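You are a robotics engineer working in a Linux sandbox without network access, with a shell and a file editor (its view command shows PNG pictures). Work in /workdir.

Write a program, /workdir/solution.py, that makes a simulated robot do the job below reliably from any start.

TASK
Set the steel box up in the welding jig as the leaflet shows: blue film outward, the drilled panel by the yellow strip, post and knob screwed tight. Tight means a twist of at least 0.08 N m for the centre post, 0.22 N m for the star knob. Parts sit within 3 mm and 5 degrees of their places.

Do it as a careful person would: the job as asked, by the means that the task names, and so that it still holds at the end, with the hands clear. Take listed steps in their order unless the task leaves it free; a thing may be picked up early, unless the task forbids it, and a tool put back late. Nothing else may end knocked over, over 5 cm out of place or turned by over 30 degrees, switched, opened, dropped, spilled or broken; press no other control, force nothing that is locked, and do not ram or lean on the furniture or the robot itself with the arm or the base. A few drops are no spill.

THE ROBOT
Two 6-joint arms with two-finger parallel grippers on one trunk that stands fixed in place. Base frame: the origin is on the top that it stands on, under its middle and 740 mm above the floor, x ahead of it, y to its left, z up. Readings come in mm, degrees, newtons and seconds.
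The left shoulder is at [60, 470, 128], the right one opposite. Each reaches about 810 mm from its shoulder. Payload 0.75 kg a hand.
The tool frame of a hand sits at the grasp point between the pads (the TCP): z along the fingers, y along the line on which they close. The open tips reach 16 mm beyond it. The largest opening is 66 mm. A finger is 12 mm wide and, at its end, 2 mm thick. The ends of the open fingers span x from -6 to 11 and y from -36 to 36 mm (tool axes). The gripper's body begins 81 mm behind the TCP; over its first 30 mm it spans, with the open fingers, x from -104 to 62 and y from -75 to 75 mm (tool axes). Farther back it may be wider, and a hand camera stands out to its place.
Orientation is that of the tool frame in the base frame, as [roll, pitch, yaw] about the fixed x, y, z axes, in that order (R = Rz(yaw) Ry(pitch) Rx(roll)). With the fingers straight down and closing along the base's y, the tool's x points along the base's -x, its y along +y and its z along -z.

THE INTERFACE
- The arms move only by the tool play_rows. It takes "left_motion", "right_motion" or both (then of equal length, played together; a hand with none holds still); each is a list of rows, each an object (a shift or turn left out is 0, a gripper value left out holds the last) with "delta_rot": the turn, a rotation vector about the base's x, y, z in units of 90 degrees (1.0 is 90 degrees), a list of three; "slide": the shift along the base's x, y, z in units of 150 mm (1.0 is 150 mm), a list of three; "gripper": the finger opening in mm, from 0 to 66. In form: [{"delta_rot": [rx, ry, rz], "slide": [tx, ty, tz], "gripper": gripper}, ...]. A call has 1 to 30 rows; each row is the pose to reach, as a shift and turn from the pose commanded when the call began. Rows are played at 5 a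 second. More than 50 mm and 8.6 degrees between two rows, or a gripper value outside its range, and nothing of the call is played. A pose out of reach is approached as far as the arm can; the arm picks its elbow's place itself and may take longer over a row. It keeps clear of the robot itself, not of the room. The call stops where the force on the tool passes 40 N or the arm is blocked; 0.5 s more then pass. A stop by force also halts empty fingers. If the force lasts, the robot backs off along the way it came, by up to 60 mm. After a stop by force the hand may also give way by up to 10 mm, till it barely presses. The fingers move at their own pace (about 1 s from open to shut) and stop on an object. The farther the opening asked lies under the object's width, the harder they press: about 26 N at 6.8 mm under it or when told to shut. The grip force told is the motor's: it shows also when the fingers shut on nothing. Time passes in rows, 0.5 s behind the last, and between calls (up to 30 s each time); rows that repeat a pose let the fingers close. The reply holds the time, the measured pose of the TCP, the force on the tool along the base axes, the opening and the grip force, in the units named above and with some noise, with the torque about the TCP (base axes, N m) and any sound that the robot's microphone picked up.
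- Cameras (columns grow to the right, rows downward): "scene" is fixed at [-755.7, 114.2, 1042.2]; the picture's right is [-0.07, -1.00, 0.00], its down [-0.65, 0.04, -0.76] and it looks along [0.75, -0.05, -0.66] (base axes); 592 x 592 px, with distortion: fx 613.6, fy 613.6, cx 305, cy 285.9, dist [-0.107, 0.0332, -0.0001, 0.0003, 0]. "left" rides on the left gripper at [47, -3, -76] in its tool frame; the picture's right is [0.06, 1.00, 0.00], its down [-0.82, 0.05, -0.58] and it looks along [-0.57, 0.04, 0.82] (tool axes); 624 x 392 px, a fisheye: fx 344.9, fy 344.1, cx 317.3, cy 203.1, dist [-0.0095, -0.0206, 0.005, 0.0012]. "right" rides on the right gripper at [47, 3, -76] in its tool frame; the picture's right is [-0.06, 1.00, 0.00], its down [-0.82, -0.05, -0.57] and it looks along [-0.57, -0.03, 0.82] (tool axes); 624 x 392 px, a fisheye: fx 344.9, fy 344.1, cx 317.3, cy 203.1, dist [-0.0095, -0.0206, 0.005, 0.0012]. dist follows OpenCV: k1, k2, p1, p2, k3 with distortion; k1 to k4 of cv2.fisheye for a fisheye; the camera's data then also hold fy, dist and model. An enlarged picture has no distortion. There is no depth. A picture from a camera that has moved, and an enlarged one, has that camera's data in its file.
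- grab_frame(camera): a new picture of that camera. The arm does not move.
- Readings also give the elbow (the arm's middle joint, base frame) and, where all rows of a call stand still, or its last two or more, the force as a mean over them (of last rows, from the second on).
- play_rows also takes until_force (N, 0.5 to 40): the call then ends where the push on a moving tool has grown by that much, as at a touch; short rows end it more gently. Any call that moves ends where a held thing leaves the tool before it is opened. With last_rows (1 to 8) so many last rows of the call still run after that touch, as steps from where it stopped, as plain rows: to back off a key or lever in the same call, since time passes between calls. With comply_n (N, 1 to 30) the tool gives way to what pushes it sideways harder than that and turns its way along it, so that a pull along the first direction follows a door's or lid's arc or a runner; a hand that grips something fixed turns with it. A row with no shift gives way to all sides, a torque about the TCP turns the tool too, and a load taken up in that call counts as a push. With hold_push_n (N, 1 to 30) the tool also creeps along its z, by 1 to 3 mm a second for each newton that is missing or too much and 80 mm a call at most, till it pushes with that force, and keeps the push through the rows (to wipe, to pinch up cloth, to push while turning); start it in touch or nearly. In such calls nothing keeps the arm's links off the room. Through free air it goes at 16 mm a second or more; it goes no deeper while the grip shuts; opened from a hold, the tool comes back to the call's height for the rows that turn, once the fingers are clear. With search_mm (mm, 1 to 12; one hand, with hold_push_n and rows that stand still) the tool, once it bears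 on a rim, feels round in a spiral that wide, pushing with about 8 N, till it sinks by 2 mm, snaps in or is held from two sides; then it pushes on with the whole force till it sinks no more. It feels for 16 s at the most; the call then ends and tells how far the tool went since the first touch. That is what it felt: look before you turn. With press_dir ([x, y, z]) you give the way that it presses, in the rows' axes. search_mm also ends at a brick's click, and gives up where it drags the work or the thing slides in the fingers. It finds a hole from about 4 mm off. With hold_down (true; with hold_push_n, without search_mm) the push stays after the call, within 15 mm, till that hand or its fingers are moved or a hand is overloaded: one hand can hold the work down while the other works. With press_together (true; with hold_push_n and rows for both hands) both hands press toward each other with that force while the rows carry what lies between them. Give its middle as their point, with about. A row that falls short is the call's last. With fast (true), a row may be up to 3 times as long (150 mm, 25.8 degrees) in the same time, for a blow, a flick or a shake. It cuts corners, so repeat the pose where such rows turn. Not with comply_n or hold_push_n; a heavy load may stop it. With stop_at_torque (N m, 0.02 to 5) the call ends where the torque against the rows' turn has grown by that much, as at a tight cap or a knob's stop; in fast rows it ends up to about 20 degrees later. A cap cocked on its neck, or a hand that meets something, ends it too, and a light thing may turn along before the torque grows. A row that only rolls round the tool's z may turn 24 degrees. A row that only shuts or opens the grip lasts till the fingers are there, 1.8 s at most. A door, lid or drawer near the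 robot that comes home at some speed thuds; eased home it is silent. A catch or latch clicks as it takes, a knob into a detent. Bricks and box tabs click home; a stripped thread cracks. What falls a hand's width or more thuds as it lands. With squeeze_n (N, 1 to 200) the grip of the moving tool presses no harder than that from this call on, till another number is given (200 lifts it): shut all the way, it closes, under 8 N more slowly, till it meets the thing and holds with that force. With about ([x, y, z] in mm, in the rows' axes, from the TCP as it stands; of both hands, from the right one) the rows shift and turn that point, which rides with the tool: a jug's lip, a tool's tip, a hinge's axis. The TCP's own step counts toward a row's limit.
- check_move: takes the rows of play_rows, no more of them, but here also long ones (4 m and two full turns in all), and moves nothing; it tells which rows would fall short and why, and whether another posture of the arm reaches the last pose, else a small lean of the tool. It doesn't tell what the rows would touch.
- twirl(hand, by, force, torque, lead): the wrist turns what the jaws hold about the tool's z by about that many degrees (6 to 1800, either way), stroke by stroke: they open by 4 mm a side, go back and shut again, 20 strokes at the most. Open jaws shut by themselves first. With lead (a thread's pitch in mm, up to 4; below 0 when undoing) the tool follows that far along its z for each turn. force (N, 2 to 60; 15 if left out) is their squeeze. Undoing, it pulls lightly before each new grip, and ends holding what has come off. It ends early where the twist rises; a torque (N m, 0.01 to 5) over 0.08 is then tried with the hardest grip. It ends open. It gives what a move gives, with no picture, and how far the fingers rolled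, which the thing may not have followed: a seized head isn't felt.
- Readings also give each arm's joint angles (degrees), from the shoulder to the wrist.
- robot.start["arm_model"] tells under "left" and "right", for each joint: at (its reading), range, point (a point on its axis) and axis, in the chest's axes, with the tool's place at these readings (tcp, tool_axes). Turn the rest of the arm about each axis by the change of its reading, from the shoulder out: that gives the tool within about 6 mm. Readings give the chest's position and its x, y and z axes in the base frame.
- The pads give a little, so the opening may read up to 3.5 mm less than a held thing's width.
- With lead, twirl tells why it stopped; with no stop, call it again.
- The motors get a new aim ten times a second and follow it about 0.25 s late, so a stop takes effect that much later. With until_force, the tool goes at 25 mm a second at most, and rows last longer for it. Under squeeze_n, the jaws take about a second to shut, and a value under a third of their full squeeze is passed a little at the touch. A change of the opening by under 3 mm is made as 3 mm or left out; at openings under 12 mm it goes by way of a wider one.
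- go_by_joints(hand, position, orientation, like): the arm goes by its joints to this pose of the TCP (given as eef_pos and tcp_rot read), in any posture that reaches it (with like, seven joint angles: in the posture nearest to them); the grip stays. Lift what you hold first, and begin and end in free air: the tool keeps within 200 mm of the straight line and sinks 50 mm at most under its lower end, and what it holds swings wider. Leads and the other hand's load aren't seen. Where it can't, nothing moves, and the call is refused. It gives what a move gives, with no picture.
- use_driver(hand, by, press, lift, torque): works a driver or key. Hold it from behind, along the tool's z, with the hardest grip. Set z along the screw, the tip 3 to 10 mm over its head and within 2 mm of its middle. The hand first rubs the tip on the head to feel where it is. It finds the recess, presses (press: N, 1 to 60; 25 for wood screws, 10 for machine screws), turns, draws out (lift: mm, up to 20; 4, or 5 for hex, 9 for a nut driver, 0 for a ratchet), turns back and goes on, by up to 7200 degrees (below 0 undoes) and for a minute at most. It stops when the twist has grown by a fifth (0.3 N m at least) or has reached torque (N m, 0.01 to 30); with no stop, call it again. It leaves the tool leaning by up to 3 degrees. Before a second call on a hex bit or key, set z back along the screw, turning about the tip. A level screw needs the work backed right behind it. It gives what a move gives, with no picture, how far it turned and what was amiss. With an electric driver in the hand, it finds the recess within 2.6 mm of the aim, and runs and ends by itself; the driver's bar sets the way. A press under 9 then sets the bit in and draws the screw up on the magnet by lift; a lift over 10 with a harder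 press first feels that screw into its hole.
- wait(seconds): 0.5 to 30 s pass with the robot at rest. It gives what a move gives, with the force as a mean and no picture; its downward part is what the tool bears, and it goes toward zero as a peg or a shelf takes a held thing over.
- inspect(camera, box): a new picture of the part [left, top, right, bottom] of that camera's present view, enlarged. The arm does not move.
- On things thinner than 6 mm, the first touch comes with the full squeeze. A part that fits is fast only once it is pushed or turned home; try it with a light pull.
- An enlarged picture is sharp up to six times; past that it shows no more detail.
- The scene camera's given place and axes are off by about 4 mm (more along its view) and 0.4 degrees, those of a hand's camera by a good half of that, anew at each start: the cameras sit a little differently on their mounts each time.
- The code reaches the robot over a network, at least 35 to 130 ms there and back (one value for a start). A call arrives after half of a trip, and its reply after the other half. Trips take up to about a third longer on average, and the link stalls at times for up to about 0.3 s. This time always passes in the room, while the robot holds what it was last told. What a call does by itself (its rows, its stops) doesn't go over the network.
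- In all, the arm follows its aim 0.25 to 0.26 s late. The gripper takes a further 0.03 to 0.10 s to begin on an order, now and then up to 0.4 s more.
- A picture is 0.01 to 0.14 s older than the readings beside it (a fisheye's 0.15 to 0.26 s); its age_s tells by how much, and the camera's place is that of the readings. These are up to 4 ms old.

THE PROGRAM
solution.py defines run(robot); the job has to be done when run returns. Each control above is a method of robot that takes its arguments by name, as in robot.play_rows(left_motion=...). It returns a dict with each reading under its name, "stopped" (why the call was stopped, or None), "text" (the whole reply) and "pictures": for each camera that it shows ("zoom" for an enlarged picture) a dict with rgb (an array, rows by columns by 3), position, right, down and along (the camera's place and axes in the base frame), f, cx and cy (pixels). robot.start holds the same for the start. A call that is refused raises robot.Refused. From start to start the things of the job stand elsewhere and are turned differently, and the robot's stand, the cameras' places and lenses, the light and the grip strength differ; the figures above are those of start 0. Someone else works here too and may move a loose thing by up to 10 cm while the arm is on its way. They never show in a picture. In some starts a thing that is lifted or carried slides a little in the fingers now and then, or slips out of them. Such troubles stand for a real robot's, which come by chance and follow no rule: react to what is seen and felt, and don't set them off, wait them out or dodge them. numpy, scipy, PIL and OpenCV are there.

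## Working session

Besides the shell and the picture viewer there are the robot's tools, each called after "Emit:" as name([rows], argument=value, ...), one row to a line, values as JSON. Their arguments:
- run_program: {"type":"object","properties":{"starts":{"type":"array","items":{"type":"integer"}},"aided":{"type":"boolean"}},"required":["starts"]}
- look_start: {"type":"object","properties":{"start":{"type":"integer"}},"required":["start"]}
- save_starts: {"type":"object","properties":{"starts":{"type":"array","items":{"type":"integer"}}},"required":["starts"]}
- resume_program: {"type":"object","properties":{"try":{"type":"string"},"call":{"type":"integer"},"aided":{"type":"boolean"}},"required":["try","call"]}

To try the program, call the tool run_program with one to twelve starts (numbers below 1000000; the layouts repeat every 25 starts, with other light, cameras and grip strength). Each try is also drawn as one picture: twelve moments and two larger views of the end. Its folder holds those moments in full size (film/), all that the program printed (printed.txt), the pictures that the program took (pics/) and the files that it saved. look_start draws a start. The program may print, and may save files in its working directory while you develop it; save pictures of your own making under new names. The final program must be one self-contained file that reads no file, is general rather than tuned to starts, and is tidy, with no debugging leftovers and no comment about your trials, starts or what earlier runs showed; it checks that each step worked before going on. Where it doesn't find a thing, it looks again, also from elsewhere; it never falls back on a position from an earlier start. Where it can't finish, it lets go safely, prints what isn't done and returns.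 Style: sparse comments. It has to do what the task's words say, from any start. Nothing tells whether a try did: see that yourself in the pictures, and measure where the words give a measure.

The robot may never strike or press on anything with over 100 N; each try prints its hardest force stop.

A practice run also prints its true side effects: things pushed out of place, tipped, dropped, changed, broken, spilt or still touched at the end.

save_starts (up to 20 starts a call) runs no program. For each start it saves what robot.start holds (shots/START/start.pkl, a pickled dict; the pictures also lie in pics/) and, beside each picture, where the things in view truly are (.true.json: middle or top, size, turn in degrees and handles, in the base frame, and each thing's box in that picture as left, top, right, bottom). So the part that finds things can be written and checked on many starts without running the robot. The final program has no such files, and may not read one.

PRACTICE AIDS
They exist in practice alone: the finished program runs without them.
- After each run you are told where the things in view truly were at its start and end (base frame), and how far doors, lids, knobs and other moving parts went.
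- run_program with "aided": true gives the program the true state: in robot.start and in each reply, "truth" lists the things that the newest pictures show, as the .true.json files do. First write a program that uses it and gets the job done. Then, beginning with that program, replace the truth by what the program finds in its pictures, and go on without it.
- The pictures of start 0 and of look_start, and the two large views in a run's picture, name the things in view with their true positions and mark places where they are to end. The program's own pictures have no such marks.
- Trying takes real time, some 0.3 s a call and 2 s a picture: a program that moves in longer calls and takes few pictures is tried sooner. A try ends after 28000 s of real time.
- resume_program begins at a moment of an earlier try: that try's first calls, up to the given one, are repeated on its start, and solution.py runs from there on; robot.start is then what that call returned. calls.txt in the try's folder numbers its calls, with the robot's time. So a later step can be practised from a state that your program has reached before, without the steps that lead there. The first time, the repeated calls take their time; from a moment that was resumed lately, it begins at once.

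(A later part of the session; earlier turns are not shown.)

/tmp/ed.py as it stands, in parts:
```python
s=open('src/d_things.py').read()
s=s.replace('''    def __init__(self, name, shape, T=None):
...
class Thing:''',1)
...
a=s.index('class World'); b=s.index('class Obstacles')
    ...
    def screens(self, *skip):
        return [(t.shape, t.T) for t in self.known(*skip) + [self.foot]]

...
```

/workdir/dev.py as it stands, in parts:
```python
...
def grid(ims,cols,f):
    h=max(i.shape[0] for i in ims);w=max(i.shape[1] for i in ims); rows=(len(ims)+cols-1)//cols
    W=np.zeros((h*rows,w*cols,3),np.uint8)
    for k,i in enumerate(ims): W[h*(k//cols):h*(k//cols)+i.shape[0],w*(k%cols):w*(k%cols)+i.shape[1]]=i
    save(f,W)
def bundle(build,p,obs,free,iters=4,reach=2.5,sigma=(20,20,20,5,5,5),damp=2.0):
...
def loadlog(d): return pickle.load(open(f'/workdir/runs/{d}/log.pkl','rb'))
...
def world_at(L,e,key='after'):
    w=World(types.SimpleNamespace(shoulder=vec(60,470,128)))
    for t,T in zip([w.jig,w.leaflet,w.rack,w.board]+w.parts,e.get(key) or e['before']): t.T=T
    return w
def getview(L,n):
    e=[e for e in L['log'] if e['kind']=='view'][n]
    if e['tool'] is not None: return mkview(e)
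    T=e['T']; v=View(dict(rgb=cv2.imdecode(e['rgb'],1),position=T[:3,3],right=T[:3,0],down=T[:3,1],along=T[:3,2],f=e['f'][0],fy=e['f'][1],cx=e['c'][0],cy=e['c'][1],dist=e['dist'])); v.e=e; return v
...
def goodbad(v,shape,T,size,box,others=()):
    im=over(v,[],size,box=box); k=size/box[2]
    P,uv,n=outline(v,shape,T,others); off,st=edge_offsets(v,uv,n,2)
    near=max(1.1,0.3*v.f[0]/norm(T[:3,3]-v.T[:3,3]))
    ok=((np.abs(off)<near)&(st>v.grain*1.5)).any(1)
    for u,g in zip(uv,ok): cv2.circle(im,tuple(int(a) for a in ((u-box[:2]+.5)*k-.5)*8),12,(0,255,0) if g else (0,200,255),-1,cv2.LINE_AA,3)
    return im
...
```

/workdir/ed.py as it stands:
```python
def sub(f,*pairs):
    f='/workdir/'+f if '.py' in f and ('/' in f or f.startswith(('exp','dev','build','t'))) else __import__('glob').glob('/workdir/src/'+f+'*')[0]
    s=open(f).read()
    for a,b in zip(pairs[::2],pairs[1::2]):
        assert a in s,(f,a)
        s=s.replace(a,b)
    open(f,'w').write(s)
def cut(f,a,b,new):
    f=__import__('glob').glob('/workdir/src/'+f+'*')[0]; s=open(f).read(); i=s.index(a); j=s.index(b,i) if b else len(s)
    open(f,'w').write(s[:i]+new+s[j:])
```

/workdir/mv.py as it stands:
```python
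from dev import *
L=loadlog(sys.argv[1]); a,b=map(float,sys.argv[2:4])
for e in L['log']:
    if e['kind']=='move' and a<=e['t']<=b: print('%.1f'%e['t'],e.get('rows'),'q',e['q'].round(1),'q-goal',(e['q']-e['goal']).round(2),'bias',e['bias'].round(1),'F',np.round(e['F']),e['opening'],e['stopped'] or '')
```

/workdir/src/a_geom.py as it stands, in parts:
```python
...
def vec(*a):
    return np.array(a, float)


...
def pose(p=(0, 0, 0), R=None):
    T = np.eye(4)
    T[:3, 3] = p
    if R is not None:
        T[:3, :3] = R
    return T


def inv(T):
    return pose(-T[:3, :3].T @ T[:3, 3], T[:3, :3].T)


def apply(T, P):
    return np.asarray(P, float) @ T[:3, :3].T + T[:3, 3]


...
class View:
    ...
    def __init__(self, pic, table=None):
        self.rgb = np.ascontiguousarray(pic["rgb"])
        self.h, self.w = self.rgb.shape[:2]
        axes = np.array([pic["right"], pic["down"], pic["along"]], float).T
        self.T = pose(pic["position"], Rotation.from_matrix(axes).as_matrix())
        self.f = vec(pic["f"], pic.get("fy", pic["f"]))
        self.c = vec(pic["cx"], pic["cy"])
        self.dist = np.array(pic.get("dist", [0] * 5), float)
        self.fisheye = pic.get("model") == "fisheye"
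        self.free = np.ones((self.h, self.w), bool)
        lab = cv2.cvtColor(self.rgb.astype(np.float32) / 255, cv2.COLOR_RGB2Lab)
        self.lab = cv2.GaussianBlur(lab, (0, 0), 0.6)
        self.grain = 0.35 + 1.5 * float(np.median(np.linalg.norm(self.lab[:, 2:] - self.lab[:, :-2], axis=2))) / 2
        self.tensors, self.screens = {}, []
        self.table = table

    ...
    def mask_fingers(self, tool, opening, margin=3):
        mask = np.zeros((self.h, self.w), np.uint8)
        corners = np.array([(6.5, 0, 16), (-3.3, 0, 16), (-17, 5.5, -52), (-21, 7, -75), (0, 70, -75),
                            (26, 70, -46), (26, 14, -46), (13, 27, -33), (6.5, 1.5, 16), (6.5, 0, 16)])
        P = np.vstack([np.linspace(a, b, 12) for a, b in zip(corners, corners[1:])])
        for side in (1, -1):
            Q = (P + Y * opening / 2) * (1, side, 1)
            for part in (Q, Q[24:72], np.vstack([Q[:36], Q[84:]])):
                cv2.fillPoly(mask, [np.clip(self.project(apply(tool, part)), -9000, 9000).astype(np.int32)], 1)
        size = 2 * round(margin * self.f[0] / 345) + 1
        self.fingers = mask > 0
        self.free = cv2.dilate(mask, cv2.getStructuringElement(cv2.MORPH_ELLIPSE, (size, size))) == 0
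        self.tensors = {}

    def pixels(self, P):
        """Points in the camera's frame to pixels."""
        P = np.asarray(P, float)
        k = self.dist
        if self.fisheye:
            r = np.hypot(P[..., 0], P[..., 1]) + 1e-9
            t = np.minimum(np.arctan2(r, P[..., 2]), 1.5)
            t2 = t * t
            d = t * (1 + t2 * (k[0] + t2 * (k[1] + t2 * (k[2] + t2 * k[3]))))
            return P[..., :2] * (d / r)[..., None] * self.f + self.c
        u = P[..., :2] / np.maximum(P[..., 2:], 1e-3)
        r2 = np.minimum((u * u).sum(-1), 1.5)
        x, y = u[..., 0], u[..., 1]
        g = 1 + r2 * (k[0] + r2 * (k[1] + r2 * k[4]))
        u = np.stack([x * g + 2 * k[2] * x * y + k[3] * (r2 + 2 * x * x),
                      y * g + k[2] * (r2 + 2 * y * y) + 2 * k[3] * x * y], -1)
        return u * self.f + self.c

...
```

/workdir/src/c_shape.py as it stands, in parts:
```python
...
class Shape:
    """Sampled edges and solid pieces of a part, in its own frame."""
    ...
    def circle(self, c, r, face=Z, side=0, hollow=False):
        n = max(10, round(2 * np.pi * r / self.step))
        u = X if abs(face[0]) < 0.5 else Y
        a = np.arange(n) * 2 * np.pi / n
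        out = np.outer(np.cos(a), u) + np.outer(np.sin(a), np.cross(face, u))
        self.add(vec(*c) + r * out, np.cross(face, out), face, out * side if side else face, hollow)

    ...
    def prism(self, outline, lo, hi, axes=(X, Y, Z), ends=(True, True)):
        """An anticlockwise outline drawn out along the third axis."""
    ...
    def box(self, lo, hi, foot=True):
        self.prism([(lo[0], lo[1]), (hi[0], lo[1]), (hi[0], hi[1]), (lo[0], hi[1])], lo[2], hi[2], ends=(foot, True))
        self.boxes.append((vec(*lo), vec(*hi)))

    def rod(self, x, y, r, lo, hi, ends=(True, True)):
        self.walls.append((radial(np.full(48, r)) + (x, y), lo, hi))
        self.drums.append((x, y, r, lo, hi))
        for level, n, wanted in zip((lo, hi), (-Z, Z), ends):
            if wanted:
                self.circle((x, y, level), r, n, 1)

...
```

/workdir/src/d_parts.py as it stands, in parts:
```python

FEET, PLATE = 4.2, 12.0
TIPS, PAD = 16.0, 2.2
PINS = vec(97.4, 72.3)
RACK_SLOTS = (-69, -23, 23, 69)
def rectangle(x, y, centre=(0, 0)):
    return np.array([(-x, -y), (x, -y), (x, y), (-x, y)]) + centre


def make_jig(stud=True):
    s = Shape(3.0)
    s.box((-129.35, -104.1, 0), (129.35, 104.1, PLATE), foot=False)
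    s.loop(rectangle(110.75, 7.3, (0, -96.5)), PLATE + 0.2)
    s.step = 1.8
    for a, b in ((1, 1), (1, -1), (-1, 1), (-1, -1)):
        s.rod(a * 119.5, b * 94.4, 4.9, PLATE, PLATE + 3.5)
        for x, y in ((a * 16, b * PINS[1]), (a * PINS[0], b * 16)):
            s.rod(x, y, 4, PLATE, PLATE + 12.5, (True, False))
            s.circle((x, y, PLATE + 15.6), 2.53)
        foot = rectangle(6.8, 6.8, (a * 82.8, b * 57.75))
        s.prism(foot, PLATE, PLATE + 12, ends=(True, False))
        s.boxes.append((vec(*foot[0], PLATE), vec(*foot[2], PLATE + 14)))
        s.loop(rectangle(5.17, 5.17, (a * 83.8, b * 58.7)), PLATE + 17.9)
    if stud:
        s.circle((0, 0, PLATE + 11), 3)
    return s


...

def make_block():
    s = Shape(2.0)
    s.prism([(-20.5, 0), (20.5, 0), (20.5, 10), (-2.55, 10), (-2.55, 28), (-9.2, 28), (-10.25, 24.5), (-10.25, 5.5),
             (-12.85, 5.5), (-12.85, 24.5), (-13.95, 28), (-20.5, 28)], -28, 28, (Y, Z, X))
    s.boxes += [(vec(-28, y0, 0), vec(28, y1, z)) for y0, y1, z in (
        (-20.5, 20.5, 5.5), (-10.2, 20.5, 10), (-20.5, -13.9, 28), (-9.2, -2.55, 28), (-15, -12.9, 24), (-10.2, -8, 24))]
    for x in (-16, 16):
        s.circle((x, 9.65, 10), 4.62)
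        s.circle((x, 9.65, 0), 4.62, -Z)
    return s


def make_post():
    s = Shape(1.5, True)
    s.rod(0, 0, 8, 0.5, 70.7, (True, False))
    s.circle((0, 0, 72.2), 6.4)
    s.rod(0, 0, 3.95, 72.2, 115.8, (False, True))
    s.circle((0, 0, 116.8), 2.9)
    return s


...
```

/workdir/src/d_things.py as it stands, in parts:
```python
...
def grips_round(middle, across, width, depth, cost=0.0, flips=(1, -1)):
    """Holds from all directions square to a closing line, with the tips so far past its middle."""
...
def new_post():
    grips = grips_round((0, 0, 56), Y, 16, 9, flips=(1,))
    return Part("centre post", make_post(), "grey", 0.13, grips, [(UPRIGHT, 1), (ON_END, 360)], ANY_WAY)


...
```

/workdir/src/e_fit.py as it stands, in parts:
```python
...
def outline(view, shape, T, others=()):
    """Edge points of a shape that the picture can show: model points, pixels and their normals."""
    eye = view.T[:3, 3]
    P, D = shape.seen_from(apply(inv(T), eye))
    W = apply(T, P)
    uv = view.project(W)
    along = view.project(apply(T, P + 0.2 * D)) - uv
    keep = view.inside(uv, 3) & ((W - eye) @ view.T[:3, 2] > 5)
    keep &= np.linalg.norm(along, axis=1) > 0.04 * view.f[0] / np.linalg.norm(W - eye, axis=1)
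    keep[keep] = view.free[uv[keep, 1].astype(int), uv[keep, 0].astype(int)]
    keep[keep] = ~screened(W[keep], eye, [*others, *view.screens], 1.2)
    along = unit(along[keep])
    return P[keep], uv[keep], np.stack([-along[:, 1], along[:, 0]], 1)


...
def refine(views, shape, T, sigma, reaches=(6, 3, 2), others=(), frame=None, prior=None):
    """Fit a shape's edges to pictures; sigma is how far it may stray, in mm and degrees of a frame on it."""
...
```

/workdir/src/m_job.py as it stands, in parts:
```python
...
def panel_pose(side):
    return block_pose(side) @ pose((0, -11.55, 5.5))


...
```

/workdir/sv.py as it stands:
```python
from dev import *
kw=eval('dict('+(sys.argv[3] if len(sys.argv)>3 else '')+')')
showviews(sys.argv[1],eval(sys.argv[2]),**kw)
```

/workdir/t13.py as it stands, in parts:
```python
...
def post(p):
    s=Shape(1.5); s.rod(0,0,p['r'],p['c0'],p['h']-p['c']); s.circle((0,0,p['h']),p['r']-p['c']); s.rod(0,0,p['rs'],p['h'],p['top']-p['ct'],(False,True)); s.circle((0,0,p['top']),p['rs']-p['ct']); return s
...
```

View /tmp/a.png

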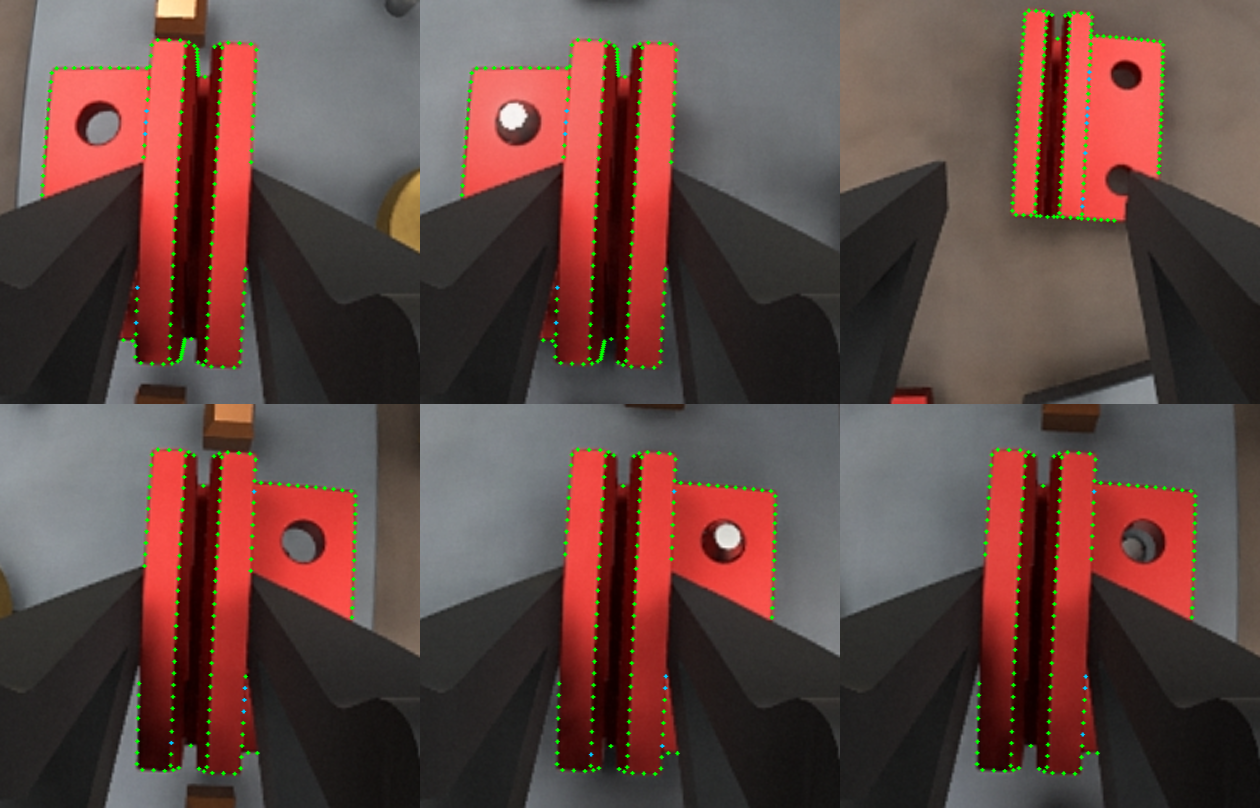

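```bash
cd /workdir && python3 - <<'E'
from ed import *
sub('d_parts','PINS = vec(97.4, 72.3)','PINS = vec(97.0, 72.0)','s.box((-129.35, -104.1, 0), (129.35, 104.1, PLATE), foot=False)','s.box((-128.85, -103.7, 0), (128.85, 103.7, PLATE), foot=False)',
'rectangle(110.75, 7.3, (0, -96.5))','rectangle(110.35, 7.25, (0, -96.15))','s.rod(a * 119.5, b * 94.4, 4.9, PLATE, PLATE + 3.5)','s.rod(a * 119, b * 94, 4.85, PLATE, PLATE + 3.7)',
'PLATE + 15.6), 2.53','PLATE + 15.85), 2.55','(a * 82.8, b * 57.75)','(a * 82.5, b * 57.45)','rectangle(5.17, 5.17, (a * 83.8, b * 58.7)), PLATE + 17.9','rectangle(5.1, 5.1, (a * 83.5, b * 58.45)), PLATE + 17.95',
'FEET, PLATE = 4.2, 12.0','FEET, PLATE = 4.0, 12.0','def make_jig(stud=True):','def make_jig():','''    if stud:
        s.circle((0, 0, PLATE + 11), 3)''','''    s.circle((0, 0, PLATE + 11), 3)''')
cut('d_parts','def make_block():','def make_post','''def make_block():
    s = Shape(2.0)
    s.prism([(-20.5, 0), (20.5, 0), (20.5, 10), (-2.5, 10), (-2.5, 28), (-8.35, 28), (-10.15, 24.5), (-10.15, 5),
             (-12.85, 5), (-12.85, 24.5), (-14.65, 28), (-20.5, 28)], -28, 28, (Y, Z, X))
    s.boxes += [(vec(-28, y0, 0), vec(28, y1, z)) for y0, y1, z in (
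        (-20.5, 20.5, 5), (-10.1, 20.5, 10), (-20.5, -14.65, 28), (-8.35, -2.5, 28), (-15, -12.9, 24), (-10.1, -8, 24))]
    for x in (-16, 16):
        s.circle((x, 9.55, 10), 4.5)
        s.circle((x, 9.55, 0), 4.5, -Z)
    return s


''')
sub('m_job','- 9.65','- 9.55','(0, -11.55, 5.5)','(0, -11.5, 5)','(15.6,)','(16,)','(22.5,)','(23,)')
E
grep -v "learn\|found\| go " runs/024_start1/say.txt | cut -c1-170 | head -64
```

```text
56 v17 lost []
56 v17 plan centre post(693,475,69.6 t0 y-0) cost 1.6 width 16 opening 32 lean 22 [-3.5 59.9 35.0 13.3 65.1 143.1]
82 v18 review centre post(693,475,69.6 t0 y-0) 0.94 44 [-3.4 1.3 2.6 0.2 0.0 0.0]
82 v18 review peg board(645,435,5.6 t0 y40) 0.67 101 [-0.1 1.8 1.3 -0.0 0.1 0.2]
87 v18 at grip [0.3 0.7 -0.1 -1.1 0.3 -0.2]
88 v18 gripped 14.60 [-0.5 -0.4 -0.7 -1.3 0.5 -0.2]
90 v18 lifted [-1.8 -1.0 -4.7 -0.2 0.9 -0.3] 14.60
98 v19 anchor jig 0.96 466 [-0.6 -0.0 0.9 -0.2 0.0 0.1]
98 v19 in hand centre post 0.86 30 [0.4 -0.2 0.2 -0.3 0.2 -0.1]
101 v20 anchor jig 0.96 413 [-0.1 -0.3 -0.5 -0.1 -0.1 0.0]
101 v20 in hand centre post 0.86 30 [-0.0 -0.0 -0.0 0.0 -0.0 0.0]
103 v20 at gate 7 0 0 [0.0 0.2 -0.9 -0.2 -0.5 0.1]
104 v20 stroke 1.00 [-1.1 -0.1 -1.5 -0.4 -1.4 -0.3] [-2.0 0.3 1.0]
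106 v20 stroke -1.50 [1.4 -0.2 -1.5 -0.6 -2.1 -0.1] [-8.4 6.0 6.9]
106 v21 anchor jig 0.96 385 [-0.0 0.4 0.3 0.1 0.0 -0.0]
106 v21 in hand centre post 0.68 19 [-3.8 0.6 4.2 -0.8 -6.7 -0.3]
106 v21 landed -0.00 [-6.1 -7.5 -5.8 -6.0 4.3 -0.0]
112 v22 anchor jig 0.95 532 [-0.0 -0.7 -0.3 -0.0 -0.1 0.0]
112 v22 in hand centre post 0.66 21 [-2.4 -0.3 6.2 -0.1 1.0 -0.1]
118 v23 anchor jig 0.95 517 [0.6 -0.5 -0.2 -0.1 -0.1 -0.0]
118 v23 in hand centre post 0.62 30 [-2.1 -1.4 -2.1 -3.8 5.1 -1.8]
127 v23 at gate 7 0 0 [1.0 -0.1 -0.8 -0.1 -0.7 0.1]
128 v23 stroke 1.00 [-0.2 0.1 -1.3 -0.4 -1.5 -0.1] [-1.8 1.5 0.1]
129 v23 stroke -1.50 [-0.5 0.3 -0.8 -0.5 -1.9 -0.1] [-3.4 0.9 -0.4]
129 v24 anchor jig 0.97 471 [-0.4 0.9 0.1 0.1 0.1 0.0]
129 v24 in hand centre post 0.58 19 [-4.1 0.4 7.5 -1.2 -8.9 -0.4]
129 v24 landed -0.70 [-9.7 -7.9 -8.4 -7.7 7.0 0.7]
143 v25 in hand centre post 0.56 19 [-0.2 0.9 0.8 -0.8 1.6 -0.8]
146 v25 stroke 3.00 [-0.2 -2.0 -1.8 -0.7 -0.9 -0.0] [-1.9 0.8 -0.2]
147 v25 stroke -3.00 [0.9 -2.4 -1.1 -0.6 -1.6 -0.3] [-1.6 0.6 -0.1]
147 v26 in hand centre post 0.61 20 [0.4 0.1 -0.3 0.1 -1.1 0.2]
147 v26 landed -1.90 [-1.5 1.9 -1.4 0.6 2.5 0.3]
152 v26 plan centre post(378,563,56.2 t3 y15) cost 0.8 width 16 opening 32 lean 2 [15.7 17.2 105.2 1.0 58.4 30.0]
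158 v27 review centre post(378,563,56.2 t3 y15) 0.15 22 [32.2 41.7 10.5 76.3 62.8 -73.8]
158 v27 review panel rack(499,482,14.0 t0 y51) 0.87 124 [-1.7 1.1 1.0 -0.1 -0.2 0.1]
158 v27 review drilled panel(514,500,45.0 t0 y141) 0.87 312 [0.8 -0.1 1.0 0.1 0.0 0.0]
158 v27 review long panel(542,536,45.0 t0 y141) 0.94 232 [3.4 0.5 3.3 -0.7 -0.1 0.2]
161 v28 TROUBLE the centre post cannot be taken where it lies
161 v28 TROUBLE the centre post cannot be taken where it lies
161 v28 TROUBLE the centre post cannot be taken where it lies
161 v28 TROUBLE the centre post cannot be taken where it lies
161 v28 TROUBLE the centre post cannot be taken where it lies
161 v28 TROUBLE the centre post cannot be taken where it lies
161 v28 TROUBLE the centre post cannot be taken where it lies
161 v28 TROUBLE the centre post cannot be taken where it lies
161 v28 TROUBLE the centre post cannot be taken where it lies
```

```bash
cd /workdir && python3 sv.py 024_start1 "[18,19,21,22,24,26]" "plain=False,size=430,cols=3,box=(200,40,240,240)"
```

```text
(no output)
```

View /tmp/a.png

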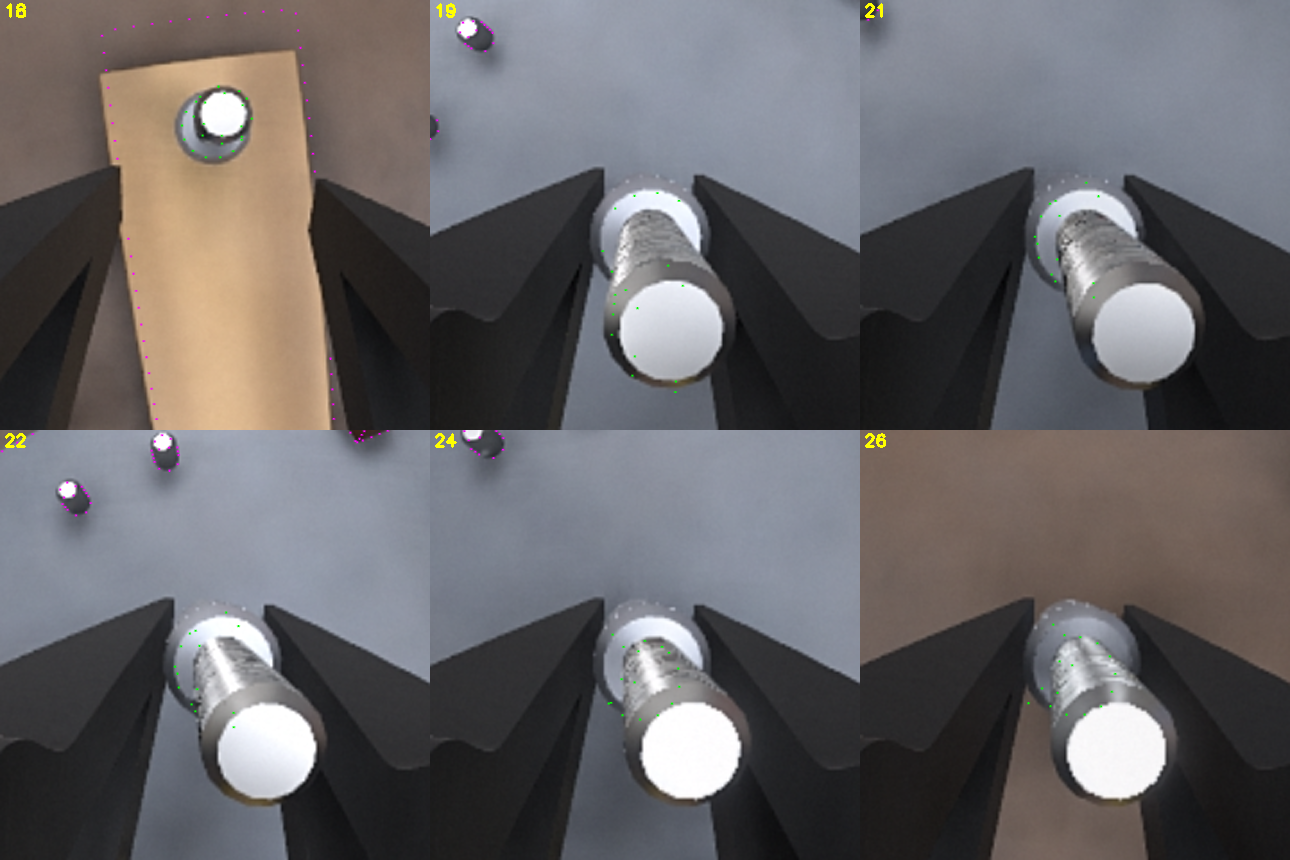

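```bash
cd /workdir && grep "found" runs/024_start1/say.txt | tail -3; python3 - <<'E'
from ed import *
sub('a_geom','''        self.fingers = mask > 0
''','''        self.hand = inv(tool), opening
''','''        self.tensors, self.screens = {}, []
''','''        self.tensors, self.screens, self.hand = {}, [], None
''','''    def pixels(self, P):''','''    def past_fingers(self, P, uv):
        """Which of the points, at these pixels, the fingers do not hide."""
        free = self.free[uv[:, 1].astype(int), uv[:, 0].astype(int)]
        if self.hand is None:
            return free
        (x, y, z), opening = apply(self.hand[0], P).T, self.hand[1]
        return free | (z < 12) & ((np.abs(y) < opening / 2 - 1) & (opening > 14) | (x > 16 - 0.4 * z))

    def pixels(self, P):''')
sub('e_fit','keep[keep] = view.free[uv[keep, 1].astype(int), uv[keep, 0].astype(int)]','keep[keep] = view.past_fingers(W[keep], uv[keep])')
E
cat > t28.py <<'E'
from t26 import *
def pst(p):
    s = Shape(1.0, True)
    s.rod(0, 0, p['r'], 0.5, p['h'], (True, False))
    s.circle((0, 0, p['h2']), p['r2'])
    s.rod(0, 0, p['rs'], p['h2'], p['hs'], (False, True))
    s.circle((0, 0, p['ht']), p['rt'])
    return s
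obs=[]
for d,ns in (('024_start1',(19,20)),('023_start1',(20,21)),('024_start0',(18,19,20,21,22,23,24,25)),('024_start2',(19,20,21,22,23,24,25))):
    L=loadlog(d)
    for n in ns:
        v=getview(L,n); w=world_at(L,v.e); f=refine([v],w.post.shape,w.post.T,(1,1,1,1,1,1),(8,6,4,3),w.screens(w.post),pose(w.post.centre)); obs.append([v,f.T,w.screens(w.post)])
p=dict(r=8,h=70.7,h2=72.2,r2=6.4,rs=3.95,hs=115.8,ht=116.8,rt=2.9)
p=bundle(pst,p,obs,['h','h2','r2','rs','hs','ht','rt'],4,sigma=(1,1,1,1,1,1))
grid([goodbad(o[0],pst(p),o[1],320,(200,20,240,370),o[2]) for o in obs[:1]+obs[2:3]+obs[4:6]+obs[8:10]+obs[13:15]],4,'/tmp/a.png')
E
python3 t28.py
```

```text
56 v17 found washer(702,670,4.9 t0 y-0)
56 v17 found star knob(524,358,24.9 t41 y-53)
161 v28 found centre post(293,580,7.0 t90 y41)
0 0.833 {'h': 70.7, 'h2': 72.52, 'r2': 6.41, 'rs': 3.92, 'hs': 115.66, 'ht': 116.91, 'rt': 2.93}
1 0.851 {'h': 70.7, 'h2': 72.6, 'r2': 6.41, 'rs': 3.92, 'hs': 115.54, 'ht': 116.91, 'rt': 2.93}
2 0.851 {'h': 70.7, 'h2': 72.59, 'r2': 6.41, 'rs': 3.91, 'hs': 115.45, 'ht': 116.86, 'rt': 2.93}
3 0.852 {'h': 70.7, 'h2': 72.55, 'r2': 6.41, 'rs': 3.91, 'hs': 115.38, 'ht': 116.79, 'rt': 2.93}
```

View /tmp/a.png

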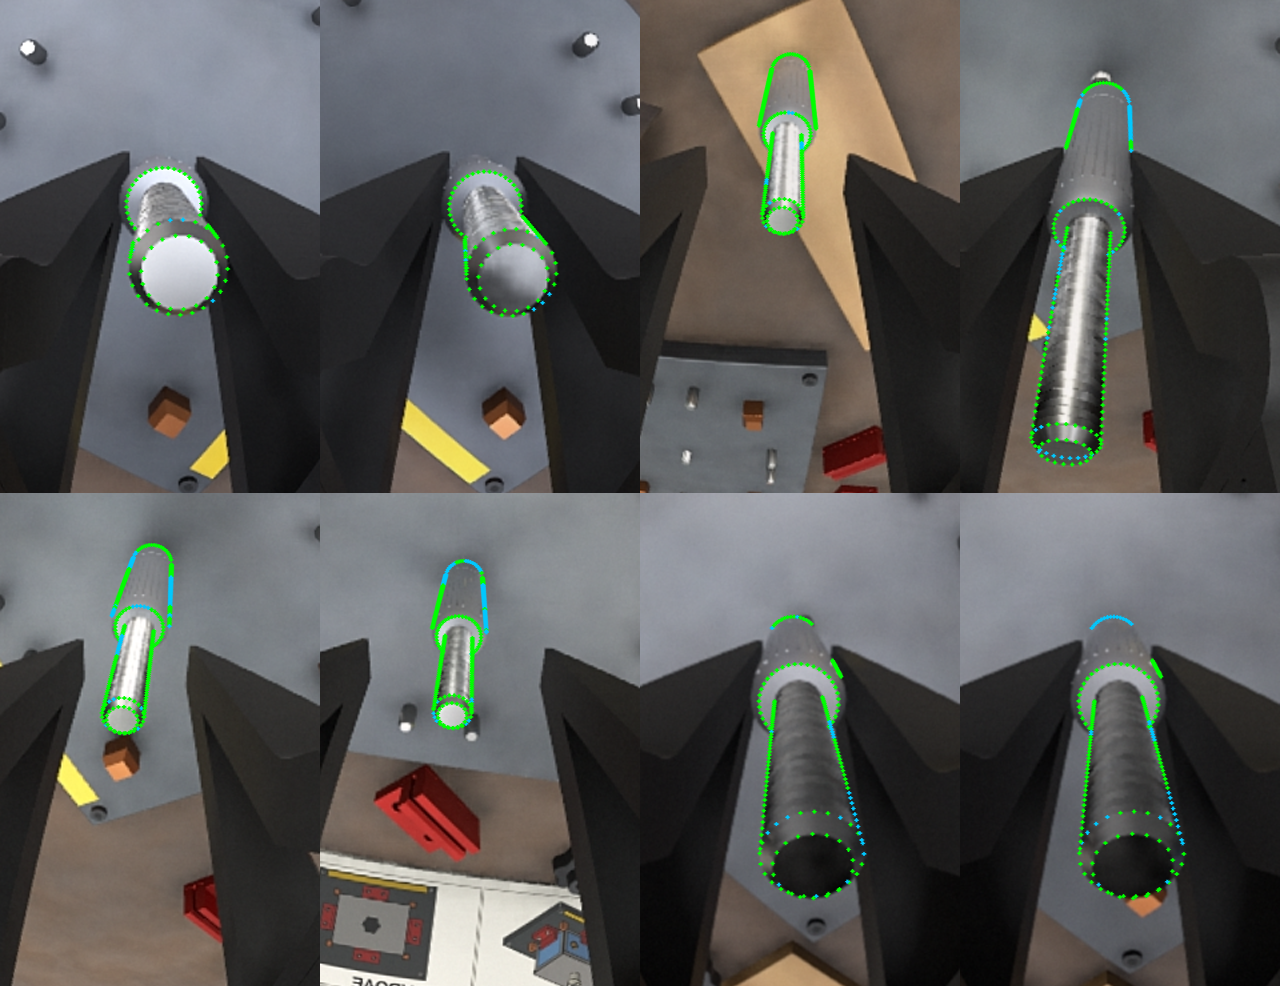

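```bash
cd /workdir && python3 - <<'E'
from ed import *
sub('d_parts','''    s = Shape(1.5, True)
    s.rod(0, 0, 8, 0.5, 70.7, (True, False))
    s.circle((0, 0, 72.2), 6.4)
    s.rod(0, 0, 3.95, 72.2, 115.8, (False, True))
    s.circle((0, 0, 116.8), 2.9)''','''    s = Shape(2.0, True)
    s.rod(0, 0, 8, 0.5, 70.7, (True, False))
    s.rod(0, 0, 3.92, 72.5, 115.5, (False, False))
    s.step = 0.8
    s.circle((0, 0, 72.5), 6.4)
    s.circle((0, 0, 115.5), 3.92, Z, 1)
    s.circle((0, 0, 116.8), 2.93)''')
sub('d_things','grips = grips_round((0, 0, 56), Y, 16, 9, flips=(1,))','grips = [*grips_round((0, 0, 56), Y, 16, 9, 0, (1,)), *grips_round((0, 0, 50), Y, 16, 3.5, 1, (1,))]')
E
grep -v "learn\|found\| go " runs/024_start2/say.txt | cut -c1-190 | sed -n '17,62p'; python3 mv.py 024_start2 312 345 | cut -c1-200
```

```text
112 v21 at gate 7 0 0 [-0.1 -0.0 -0.8 -0.1 -0.3 0.1]
114 v21 stroke 1.00 [-0.5 1.3 -3.0 -0.4 -0.7 -0.2] [-0.9 0.1 0.1]
115 v21 stroke -1.50 [0.1 -0.4 -2.8 -0.8 -1.0 -0.2] [-2.4 1.6 1.7]
115 v22 anchor jig 0.96 460 [-0.3 0.8 0.6 0.2 -0.0 -0.4]
115 v22 in hand centre post 0.65 48 [1.1 0.1 -0.1 1.1 0.8 0.3]
115 v22 landed 1.30 [2.1 -1.6 1.2 -1.3 -1.5 0.6]
120 v23 anchor jig 0.94 535 [0.1 -0.1 -0.4 0.0 -0.1 -0.0]
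120 v23 check centre post 0.96 44 [0.3 -0.0 1.5 -0.0 -0.2 0.0]
120 v23 MOUNTED centre post
128 v23 before twirl [([315.0, 251.0, 78.0], 93.0, 0)]
188 v23 twirl False 690.00 9 25.10 [-2.9 3.8 1.6 0.4 0.1]
192 v24 anchor jig 0.97 609 [1.2 0.6 0.2 -0.0 -0.1 -0.0]
192 v24 check centre post 0.93 200 [-0.1 0.0 1.6 -0.2 0.0 -0.0]
192 v24 after twirl [([315.0, 251.0, 75.0], 47.0, 0)]
203 v24 before twirl [([315.0, 251.0, 75.0], 47.0, 0)]
230 v24 REPLY the twist at the wrist rose to the torque asked for fingers rolled: 294.0 | strokes: 4 | stopped: the twist at the wrist rose to the torque asked for
230 v24 twirl True 294.00 4 24.70 [-2.9 0.4 0.2 -0.3 -0.4]
233 v25 anchor jig 0.97 467 [-0.3 0.3 -0.2 0.0 -0.0 -0.1]
233 v25 check centre post 0.89 193 [-0.2 0.0 0.9 -0.2 -0.1 0.0]
233 v25 after twirl [([315.0, 251.0, 74.0], 104.0, 0)]
246 v25 before twirl [([315.0, 251.0, 74.0], 104.0, 0)]
279 v25 REPLY the twist at the wrist rose to the torque asked for fingers rolled: 239.0 | strokes: 4 | stopped: the twist at the wrist rose to the torque asked for
279 v25 twirl True 239.00 4 44.80 [-1.9 0.2 1.7 -0.4 -1.3]
282 v26 anchor jig 0.97 570 [-0.4 -0.0 0.1 0.0 0.1 0.0]
282 v26 check centre post 0.92 183 [-0.2 -0.1 -0.0 -0.1 -0.1 0.0]
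282 v26 after twirl [([315.0, 251.0, 74.0], 95.0, 0)]
282 v26 TIGHT centre post
282 v26 plan purge ring(610,302,9.8 t0 y0) cost 4.1 width 42 opening 58 lean 37 [-27.7 50.3 67.9 41.2 50.3 -81.8]
297 v27 review purge ring(610,302,9.8 t0 y0) 0.82 191 [-6.1 1.2 10.8 -0.2 -0.3 -0.0]
297 v27 review peg board(606,319,-9.2 t15 y48) 0.54 41 [2.1 2.4 1.4 15.4 -2.6 1.3]
297 v27 plan purge ring(604,303,20.6 t0 y0) cost 3.9 width 42 opening 58 lean 37 [-27.9 48.0 69.9 41.3 50.3 -82.1]
308 v28 review purge ring(604,303,20.6 t0 y0) 0.90 212 [-0.2 0.0 0.3 0.0 0.2 0.0]
308 v28 review peg board(606,319,-9.2 t15 y48) 0.56 44 [2.2 2.5 1.4 15.4 -2.4 1.2]
317 v28 at grip [0.0 0.0 -0.9 0.0 1.4 0.7]
318 v28 gripped 40.30 [0.2 -0.1 -0.9 0.0 1.4 0.6]
320 v28 REPLY stopped in row 5 (left hand): the held thing left the tool; the commanded pose is now the measured one stopped in row 5 (left hand): the held thing left the tool; the commanded
320 v28 TROUBLE the purge ring does not come free
327 v28 TROUBLE the arm was stopped on its way
329 v28 TROUBLE the arm was stopped on its way
330 v28 TROUBLE the arm was stopped on its way
332 v28 TROUBLE the arm was stopped on its way
333 v28 TROUBLE the arm was stopped on its way
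335 v28 TROUBLE the arm was stopped on its way
336 v28 TROUBLE the arm was stopped on its way
338 v28 TROUBLE the arm was stopped on its way
339 v28 TROUBLE the arm was stopped on its way
312.0 3 q [-29.3  45.   71.8  41.4  51.9 -82.4] q-goal [-0.01 -0.03  0.15  0.3  -0.06 -0.13] bias [0. 0. 0. 0. 0. 0.] F [-4.  1.  1.] 57.8 
313.2 3 q [-29.3  46.6  71.7  44.3  51.  -84.3] q-goal [ 0.02 -0.06 -0.02 -0.57  0.1   0.87] bias [ 0.  -0.   0.   0.2 -0.  -0.1] F [-3.  1.  2.] 57.8 
314.3 3 q [-28.   47.3  71.6  43.   48.8 -84. ] q-goal [ 0.01 -0.08 -0.07 -0.33  0.24  0.08] bias [ 0.  -0.   0.   0.2 -0.  -0.1] F [-3.  1.  1.] 57.8 
315.5 3 q [-28.   47.3  71.6  42.9  48.7 -83.5] q-goal [-0.   -0.06 -0.08 -0.09  0.09  0.33] bias [ 0.  -0.   0.   0.2 -0.  -0.1] F [-1. -0.  1.] 57.8 
316.6 3 q [-28.   47.3  71.5  43.1  48.7 -83.6] q-goal [ 0.01 -0.01 -0.19  0.1   0.04  0.04] bias [ 0.  -0.   0.   0.1  0.   0.1] F [0. 1. 1.] 57.8 
318.2 3 q [-28.   47.3  71.5  43.1  48.8 -83.8] q-goal [-0.   -0.02 -0.18  0.11  0.1  -0.06] bias [ 0.  -0.   0.   0.2  0.   0.1] F [-1.  1.  0.] 40.3 
320.1 5 q [-28.   44.9  70.   41.3  51.3 -80.9] q-goal [-0.   -0.12 -0.23  0.35  0.01 -0.42] bias [ 0.  -0.   0.   0.2  0.   0.1] F [ 1. -1. -2.] 4.9 stopped in row 5 (left hand): the held thing left 
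321.2 3 q [-28.   44.9  70.   41.3  51.4 -80.9] q-goal [-0.01 -0.02 -0.03 -0.03  0.04  0.03] bias [0. 0. 0. 0. 0. 0.] F [ 0. -0. -0.] 0.0 
322.6 4 q [-29.2  41.6  70.6  41.3  52.9 -81. ] q-goal [ 0.02 -0.76 -0.69  0.6  -0.17 -0.16] bias [0. 0. 0. 0. 0. 0.] F [ 7. -3. -1.] 0.0 
324.0 4 q [-29.1  39.   67.3  39.3  56.4 -77.4] q-goal [-0.   -0.57 -0.66  0.36  0.01 -0.39] bias [0. 0. 0. 0. 0. 0.] F [ 0. -0. -3.] 0.0 
327.4 14 q [-15.6  29.6  37.3  -3.4 104.3   1.1] q-goal [ 0.56  1.67 -4.69 -1.33  2.23 -0.89] bias [0. 0. 0. 0. 0. 0.] F [-0. -0. -2.] 66.1 
328.9 4 q [-15.6  29.3  37.7  -3.2 104.1   1.3] q-goal [ 0.6   1.28 -4.35 -1.16  1.99 -0.69] bias [0. 0. 0. 0. 0. 0.] F [ 7. -2.  4.] 66.1 
330.3 4 q [-15.9  29.3  37.   -3.  104.4   1.2] q-goal [ 0.26  1.29 -5.   -0.94  2.32 -0.79] bias [0. 0. 0. 0. 0. 0.] F [ 4. -1.  3.] 66.1 
331.8 4 q [-15.9  29.2  36.9  -3.2 104.6   1.2] q-goal [ 0.26  1.18 -5.13 -1.17  2.56 -0.77] bias [0. 0. 0. 0. 0. 0.] F [ 3. -1.  3.] 66.1 
333.2 4 q [-16.   29.1  37.7  -3.3 103.9   1. ] q-goal [ 0.22  1.1  -4.34 -1.22  1.85 -0.98] bias [0. 0. 0. 0. 0. 0.] F [ 5. -2.  3.] 66.1 
334.7 4 q [-16.   29.2  36.3  -3.1 104.8   1. ] q-goal [ 0.22  1.22 -5.68 -1.04  2.75 -0.99] bias [0. 0. 0. 0. 0. 0.] F [ 3. -0.  3.] 66.1 
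336.1 4 q [-15.9  29.3  36.9  -3.3 104.6   1.4] q-goal [ 0.26  1.37 -5.13 -1.2   2.49 -0.57] bias [0. 0. 0. 0. 0. 0.] F [ 5. -1.  3.] 66.1 
337.5 4 q [-16.   29.3  37.   -3.4 104.6   1.4] q-goal [ 0.22  1.33 -4.99 -1.29  2.49 -0.63] bias [0. 0. 0. 0. 0. 0.] F [ 5. -2.  4.] 66.1 
339.0 4 q [-16.   29.2  37.6  -3.3 104.2   1.4] q-goal [ 0.24  1.23 -4.44 -1.18  2.14 -0.57] bias [0. 0. 0. 0. 0. 0.] F [ 7. -2.  4.] 66.1 
340.4 4 q [-15.9  29.   38.2  -3.5 103.7   1.4] q-goal [ 0.28  1.06 -3.83 -1.39  1.6  -0.55] bias [0. 0. 0. 0. 0. 0.] F [ 7. -2.  4.] 66.1 
```

```bash
cd /workdir && grep -v "learn\|found\| go " runs/024_start2/say.txt | cut -c1-200 | awk '$1>=500 && $1<=510 || $1>=595 && $1<=675' | head -90
```

```text
501 v47 anchor jig 0.93 332 [0.4 0.2 0.2 -0.1 -0.0 -0.0]
501 v47 check slotted block 0.75 173 [-0.1 -0.0 -0.9 0.6 0.3 0.2]
501 v47 MOUNTED slotted block
501 v47 plan slotted block(150,333,13.8 t0 y118) cost 2.9 width 56 opening 66 lean 0 [-53.4 -10.5 143.4 -2.4 48.9 100.4]
505 v48 review slotted block(150,333,13.8 t0 y118) 0.82 217 [-0.8 -0.1 0.8 -0.0 -0.1 0.1]
507 v48 REPLY None 
508 v48 REPLY None 
508 v48 TROUBLE the arm was stopped
595 v58 anchor jig 0.97 237 [0.2 0.1 -0.2 -0.0 -0.0 -0.0]
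595 v58 check slotted block 0.77 150 [-0.1 -0.0 -0.9 0.4 -0.2 0.2]
595 v58 MOUNTED slotted block
595 v58 plan drilled panel(478,538,45.0 t0 y129) cost 0.9 width 2 opening 18 lean 0 [9.7 28.8 84.3 -2.0 69.0 -117.6]
600 v59 review drilled panel(478,538,45.0 t0 y129) 0.84 84 [-5.9 0.0 1.8 0.4 10.2 0.4]
600 v59 review panel rack(460,523,14.0 t0 y39) 0.51 99 [-2.8 0.9 1.7 0.2 -0.1 0.1]
600 v59 review long panel(514,567,45.0 t0 y129) 0.96 82 [-1.1 -2.7 -8.0 -0.5 -0.5 0.2]
600 v59 review short panel(407,480,45.0 t0 y129) 0.94 121 [1.1 1.7 0.7 -0.2 -0.3 0.0]
600 v59 review short panel(442,509,45.0 t0 y129) 0.50 29 [0.1 0.1 0.0 -0.1 -0.1 0.2]
600 v59 plan drilled panel(478,538,46.3 t10 y130) cost 0.9 width 2 opening 18 lean 2 [11.6 27.8 85.7 -4.8 67.8 -114.9]
602 v60 review drilled panel(478,538,46.3 t10 y130) 0.83 89 [-4.9 0.3 14.7 1.0 14.6 0.6]
602 v60 review panel rack(460,523,14.0 t0 y39) 0.39 79 [-1.5 1.7 -3.0 0.6 -0.7 0.7]
602 v60 review long panel(516,567,37.0 t1 y129) 0.96 90 [-2.9 -0.6 -5.6 0.9 4.9 -1.5]
602 v60 review short panel(405,479,45.7 t0 y129) 0.95 129 [0.0 -0.2 -0.1 0.1 -0.0 -0.0]
602 v60 review short panel(442,509,45.0 t0 y129) 0.51 29 [0.1 -0.0 -0.0 0.1 -0.1 0.2]
602 v60 plan drilled panel(474,543,58.9 t25 y131) cost 1.1 width 2 opening 18 lean 9 [16.7 25.2 88.2 -12.6 66.8 -107.1]
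604 v61 review drilled panel(474,543,58.9 t25 y131) 0.51 60 [-26.2 -13.4 -12.9 -11.4 15.7 4.2]
604 v61 review panel rack(460,523,14.0 t0 y39) 0.50 98 [-1.4 2.4 -5.1 -0.1 0.1 0.2]
604 v61 review long panel(517,568,31.3 t4 y128) 0.93 99 [-0.6 -0.2 -2.8 -0.2 2.6 -0.3]
604 v61 review short panel(405,479,45.6 t0 y129) 1.00 118 [0.0 -0.2 -0.2 0.1 0.0 0.1]
604 v61 review short panel(442,509,45.0 t0 y129) 0.56 41 [0.7 1.3 -0.1 1.4 -2.0 -0.6]
604 v61 plan drilled panel(514,567,45.0 t0 y129) cost 1.2 width 2 opening 18 lean 0 [12.5 36.0 72.9 -2.0 73.2 -114.9]
606 v62 review drilled panel(514,567,45.0 t0 y129) 0.72 63 [3.7 -0.2 -0.7 0.1 -5.4 0.6]
606 v62 review panel rack(460,523,14.0 t0 y39) 0.40 95 [-0.4 0.9 -0.9 0.3 0.9 0.1]
606 v62 review long panel(517,569,28.4 t7 y128) 0.44 17 [0.0 0.7 0.0 -1.1 -0.0 1.5]
606 v62 review short panel(405,480,45.4 t0 y129) 0.99 115 [-0.1 0.9 0.7 0.6 -0.2 -0.3]
606 v62 review short panel(442,509,45.0 t0 y129) 0.94 121 [1.1 1.5 0.7 -0.3 -0.3 -0.0]
606 v62 plan drilled panel(514,567,44.1 t5 y130) cost 1.2 width 2 opening 18 lean 5 [9.4 38.6 69.0 2.8 77.3 60.0]
612 v63 review drilled panel(514,567,44.1 t5 y130) 0.58 116 [8.1 3.5 1.0 2.5 -14.7 0.5]
612 v63 review panel rack(460,523,14.0 t0 y39) 0.40 78 [-0.7 1.4 2.8 0.2 -1.3 0.4]
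612 v63 review long panel(517,569,28.4 t7 y128) 0.00 0 [-0.0 0.9 0.0 -1.3 0.1 0.7]
612 v63 review short panel(405,479,46.1 t1 y129) 1.00 112 [-0.5 -0.6 -0.3 0.3 0.5 0.2]
612 v63 review short panel(441,508,45.7 t0 y129) 0.98 97 [0.1 -2.0 -1.0 -1.2 -0.9 -0.8]
616 v64 plan drilled panel(514,567,45.0 t0 y129) cost 1.2 width 2 opening 18 lean 0 [12.5 36.0 72.9 -2.0 73.2 -114.9]
620 v65 review drilled panel(514,567,45.0 t0 y129) 0.71 62 [3.7 -0.3 -1.8 0.0 -5.3 0.7]
620 v65 review panel rack(460,523,14.0 t0 y39) 0.41 100 [-0.1 0.8 -0.4 0.4 0.6 0.6]
620 v65 review long panel(517,569,28.4 t7 y128) 0.45 18 [0.0 0.7 0.0 -1.1 -0.0 1.5]
620 v65 review short panel(405,479,45.8 t1 y129) 0.97 112 [0.6 0.7 0.1 -0.2 -0.5 -0.3]
620 v65 review short panel(442,509,44.8 t2 y128) 0.95 121 [-0.0 1.9 1.0 1.3 1.0 0.8]
620 v65 TROUBLE the drilled panel is not where it was seen
623 v65 plan drilled panel(514,567,43.1 t5 y130) cost 1.2 width 2 opening 18 lean 5 [9.4 38.6 69.3 2.8 77.0 60.0]
629 v66 review drilled panel(514,567,43.1 t5 y130) 0.70 106 [-1.3 3.3 -6.0 2.5 -13.3 0.3]
629 v66 review panel rack(460,523,14.0 t0 y39) 0.35 68 [-0.6 1.6 3.2 0.2 -1.3 0.5]
629 v66 review long panel(517,569,28.4 t7 y128) 0.30 18 [5.2 -9.6 -1.9 -11.5 1.2 0.5]
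629 v66 review short panel(405,479,45.8 t1 y129) 0.99 111 [-0.7 -0.3 0.0 0.4 0.6 0.5]
629 v66 review short panel(441,509,45.7 t0 y129) 0.98 97 [0.0 -1.6 -0.7 -1.1 -0.9 -0.7]
629 v66 plan drilled panel(518,560,35.3 t19 y130) cost 1.4 width 2 opening 18 lean 11 [6.4 44.4 61.9 6.0 84.1 56.0]
631 v67 review drilled panel(518,560,35.3 t19 y130) 1.00 67 [-0.4 0.4 -1.8 0.0 3.2 -1.0]
631 v67 review panel rack(460,523,14.0 t0 y39) 0.51 92 [0.4 0.4 -1.6 0.1 1.0 -0.1]
631 v67 review long panel(517,569,28.4 t7 y128) 0.61 30 [2.3 0.7 -0.4 -1.1 -1.3 -1.1]
631 v67 review short panel(405,479,45.9 t1 y129) 1.00 90 [-0.8 4.0 1.3 4.4 1.3 1.4]
631 v67 review short panel(442,509,45.0 t2 y128) 1.00 90 [-0.6 1.8 -0.6 1.2 0.8 0.6]
639 v67 at grip [-0.5 0.4 -1.0 -0.5 -1.1 0.3]
640 v67 gripped 1.50 [-0.3 -0.8 -1.1 -0.8 -1.0 0.1]
642 v67 lifted [-0.4 -0.8 -1.9 -0.2 -0.0 -0.5] 1.50
646 v68 anchor jig 0.97 252 [0.2 0.7 -1.4 0.1 -0.3 -0.0]
646 v69 afar 0.89 583 [-2.7 2.9 -4.2 -1.0 0.1 0.2]
646 v69 in hand drilled panel 0.31 123 [-2.8 0.7 6.4 -1.0 29.5 -0.8]
646 v69 TROUBLE the drilled panel does not show in the fingers
650 v70 in hand drilled panel 0.92 78 [1.5 0.5 4.7 -0.0 0.7 -0.2]
653 v71 anchor jig 0.91 248 [2.2 0.5 -1.6 -0.0 -0.1 0.2]
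653 v72 afar 0.81 525 [-9.0 5.8 -6.3 -2.5 0.6 0.8]
653 v72 in hand drilled panel 0.92 79 [0.2 0.2 2.6 -0.1 -3.4 0.1]
657 v73 anchor jig 0.84 181 [5.0 1.0 -3.2 0.1 0.2 0.7]
657 v73 in hand drilled panel 0.91 77 [0.5 -0.1 0.7 0.0 0.5 0.0]
664 v73 at gate 22.50 0 0 [-0.2 -0.5 0.2 0.6 1.2 0.0]
666 v73 stroke 16.50 [-0.8 1.7 -1.4 0.4 0.5 -0.4] [-0.4 -0.8 -0.6]
667 v73 stroke 8.20 [-0.8 2.2 -4.2 0.0 -0.0 -0.3] [-4.2 1.0 4.8]
667 v74 anchor jig None
667 v74 in hand drilled panel 0.94 99 [-2.2 -1.4 10.0 0.3 -12.5 0.3]
667 v74 landed 12.40 [-21.2 0.7 3.4 0.3 12.5 0.0]
669 v75 in hand drilled panel 0.92 77 [0.4 0.0 0.5 0.0 4.7 -0.2]
671 v75 no way
671 v75 TROUBLE there is no way to the place of the drilled panel
672 v76 in hand drilled panel 0.94 77 [0.1 0.1 1.4 -0.1 1.8 0.1]
674 v76 TROUBLE the drilled panel cannot be set down as it is held
675 v77 in hand drilled panel 0.95 75 [-0.1 -0.1 1.4 0.1 1.7 0.0]
```

```bash
cd /workdir && python3 sv.py 024_start2 "[14,59,66,68,69,73]" "plain=False,size=620,cols=2"
```

```text
(no output)
```

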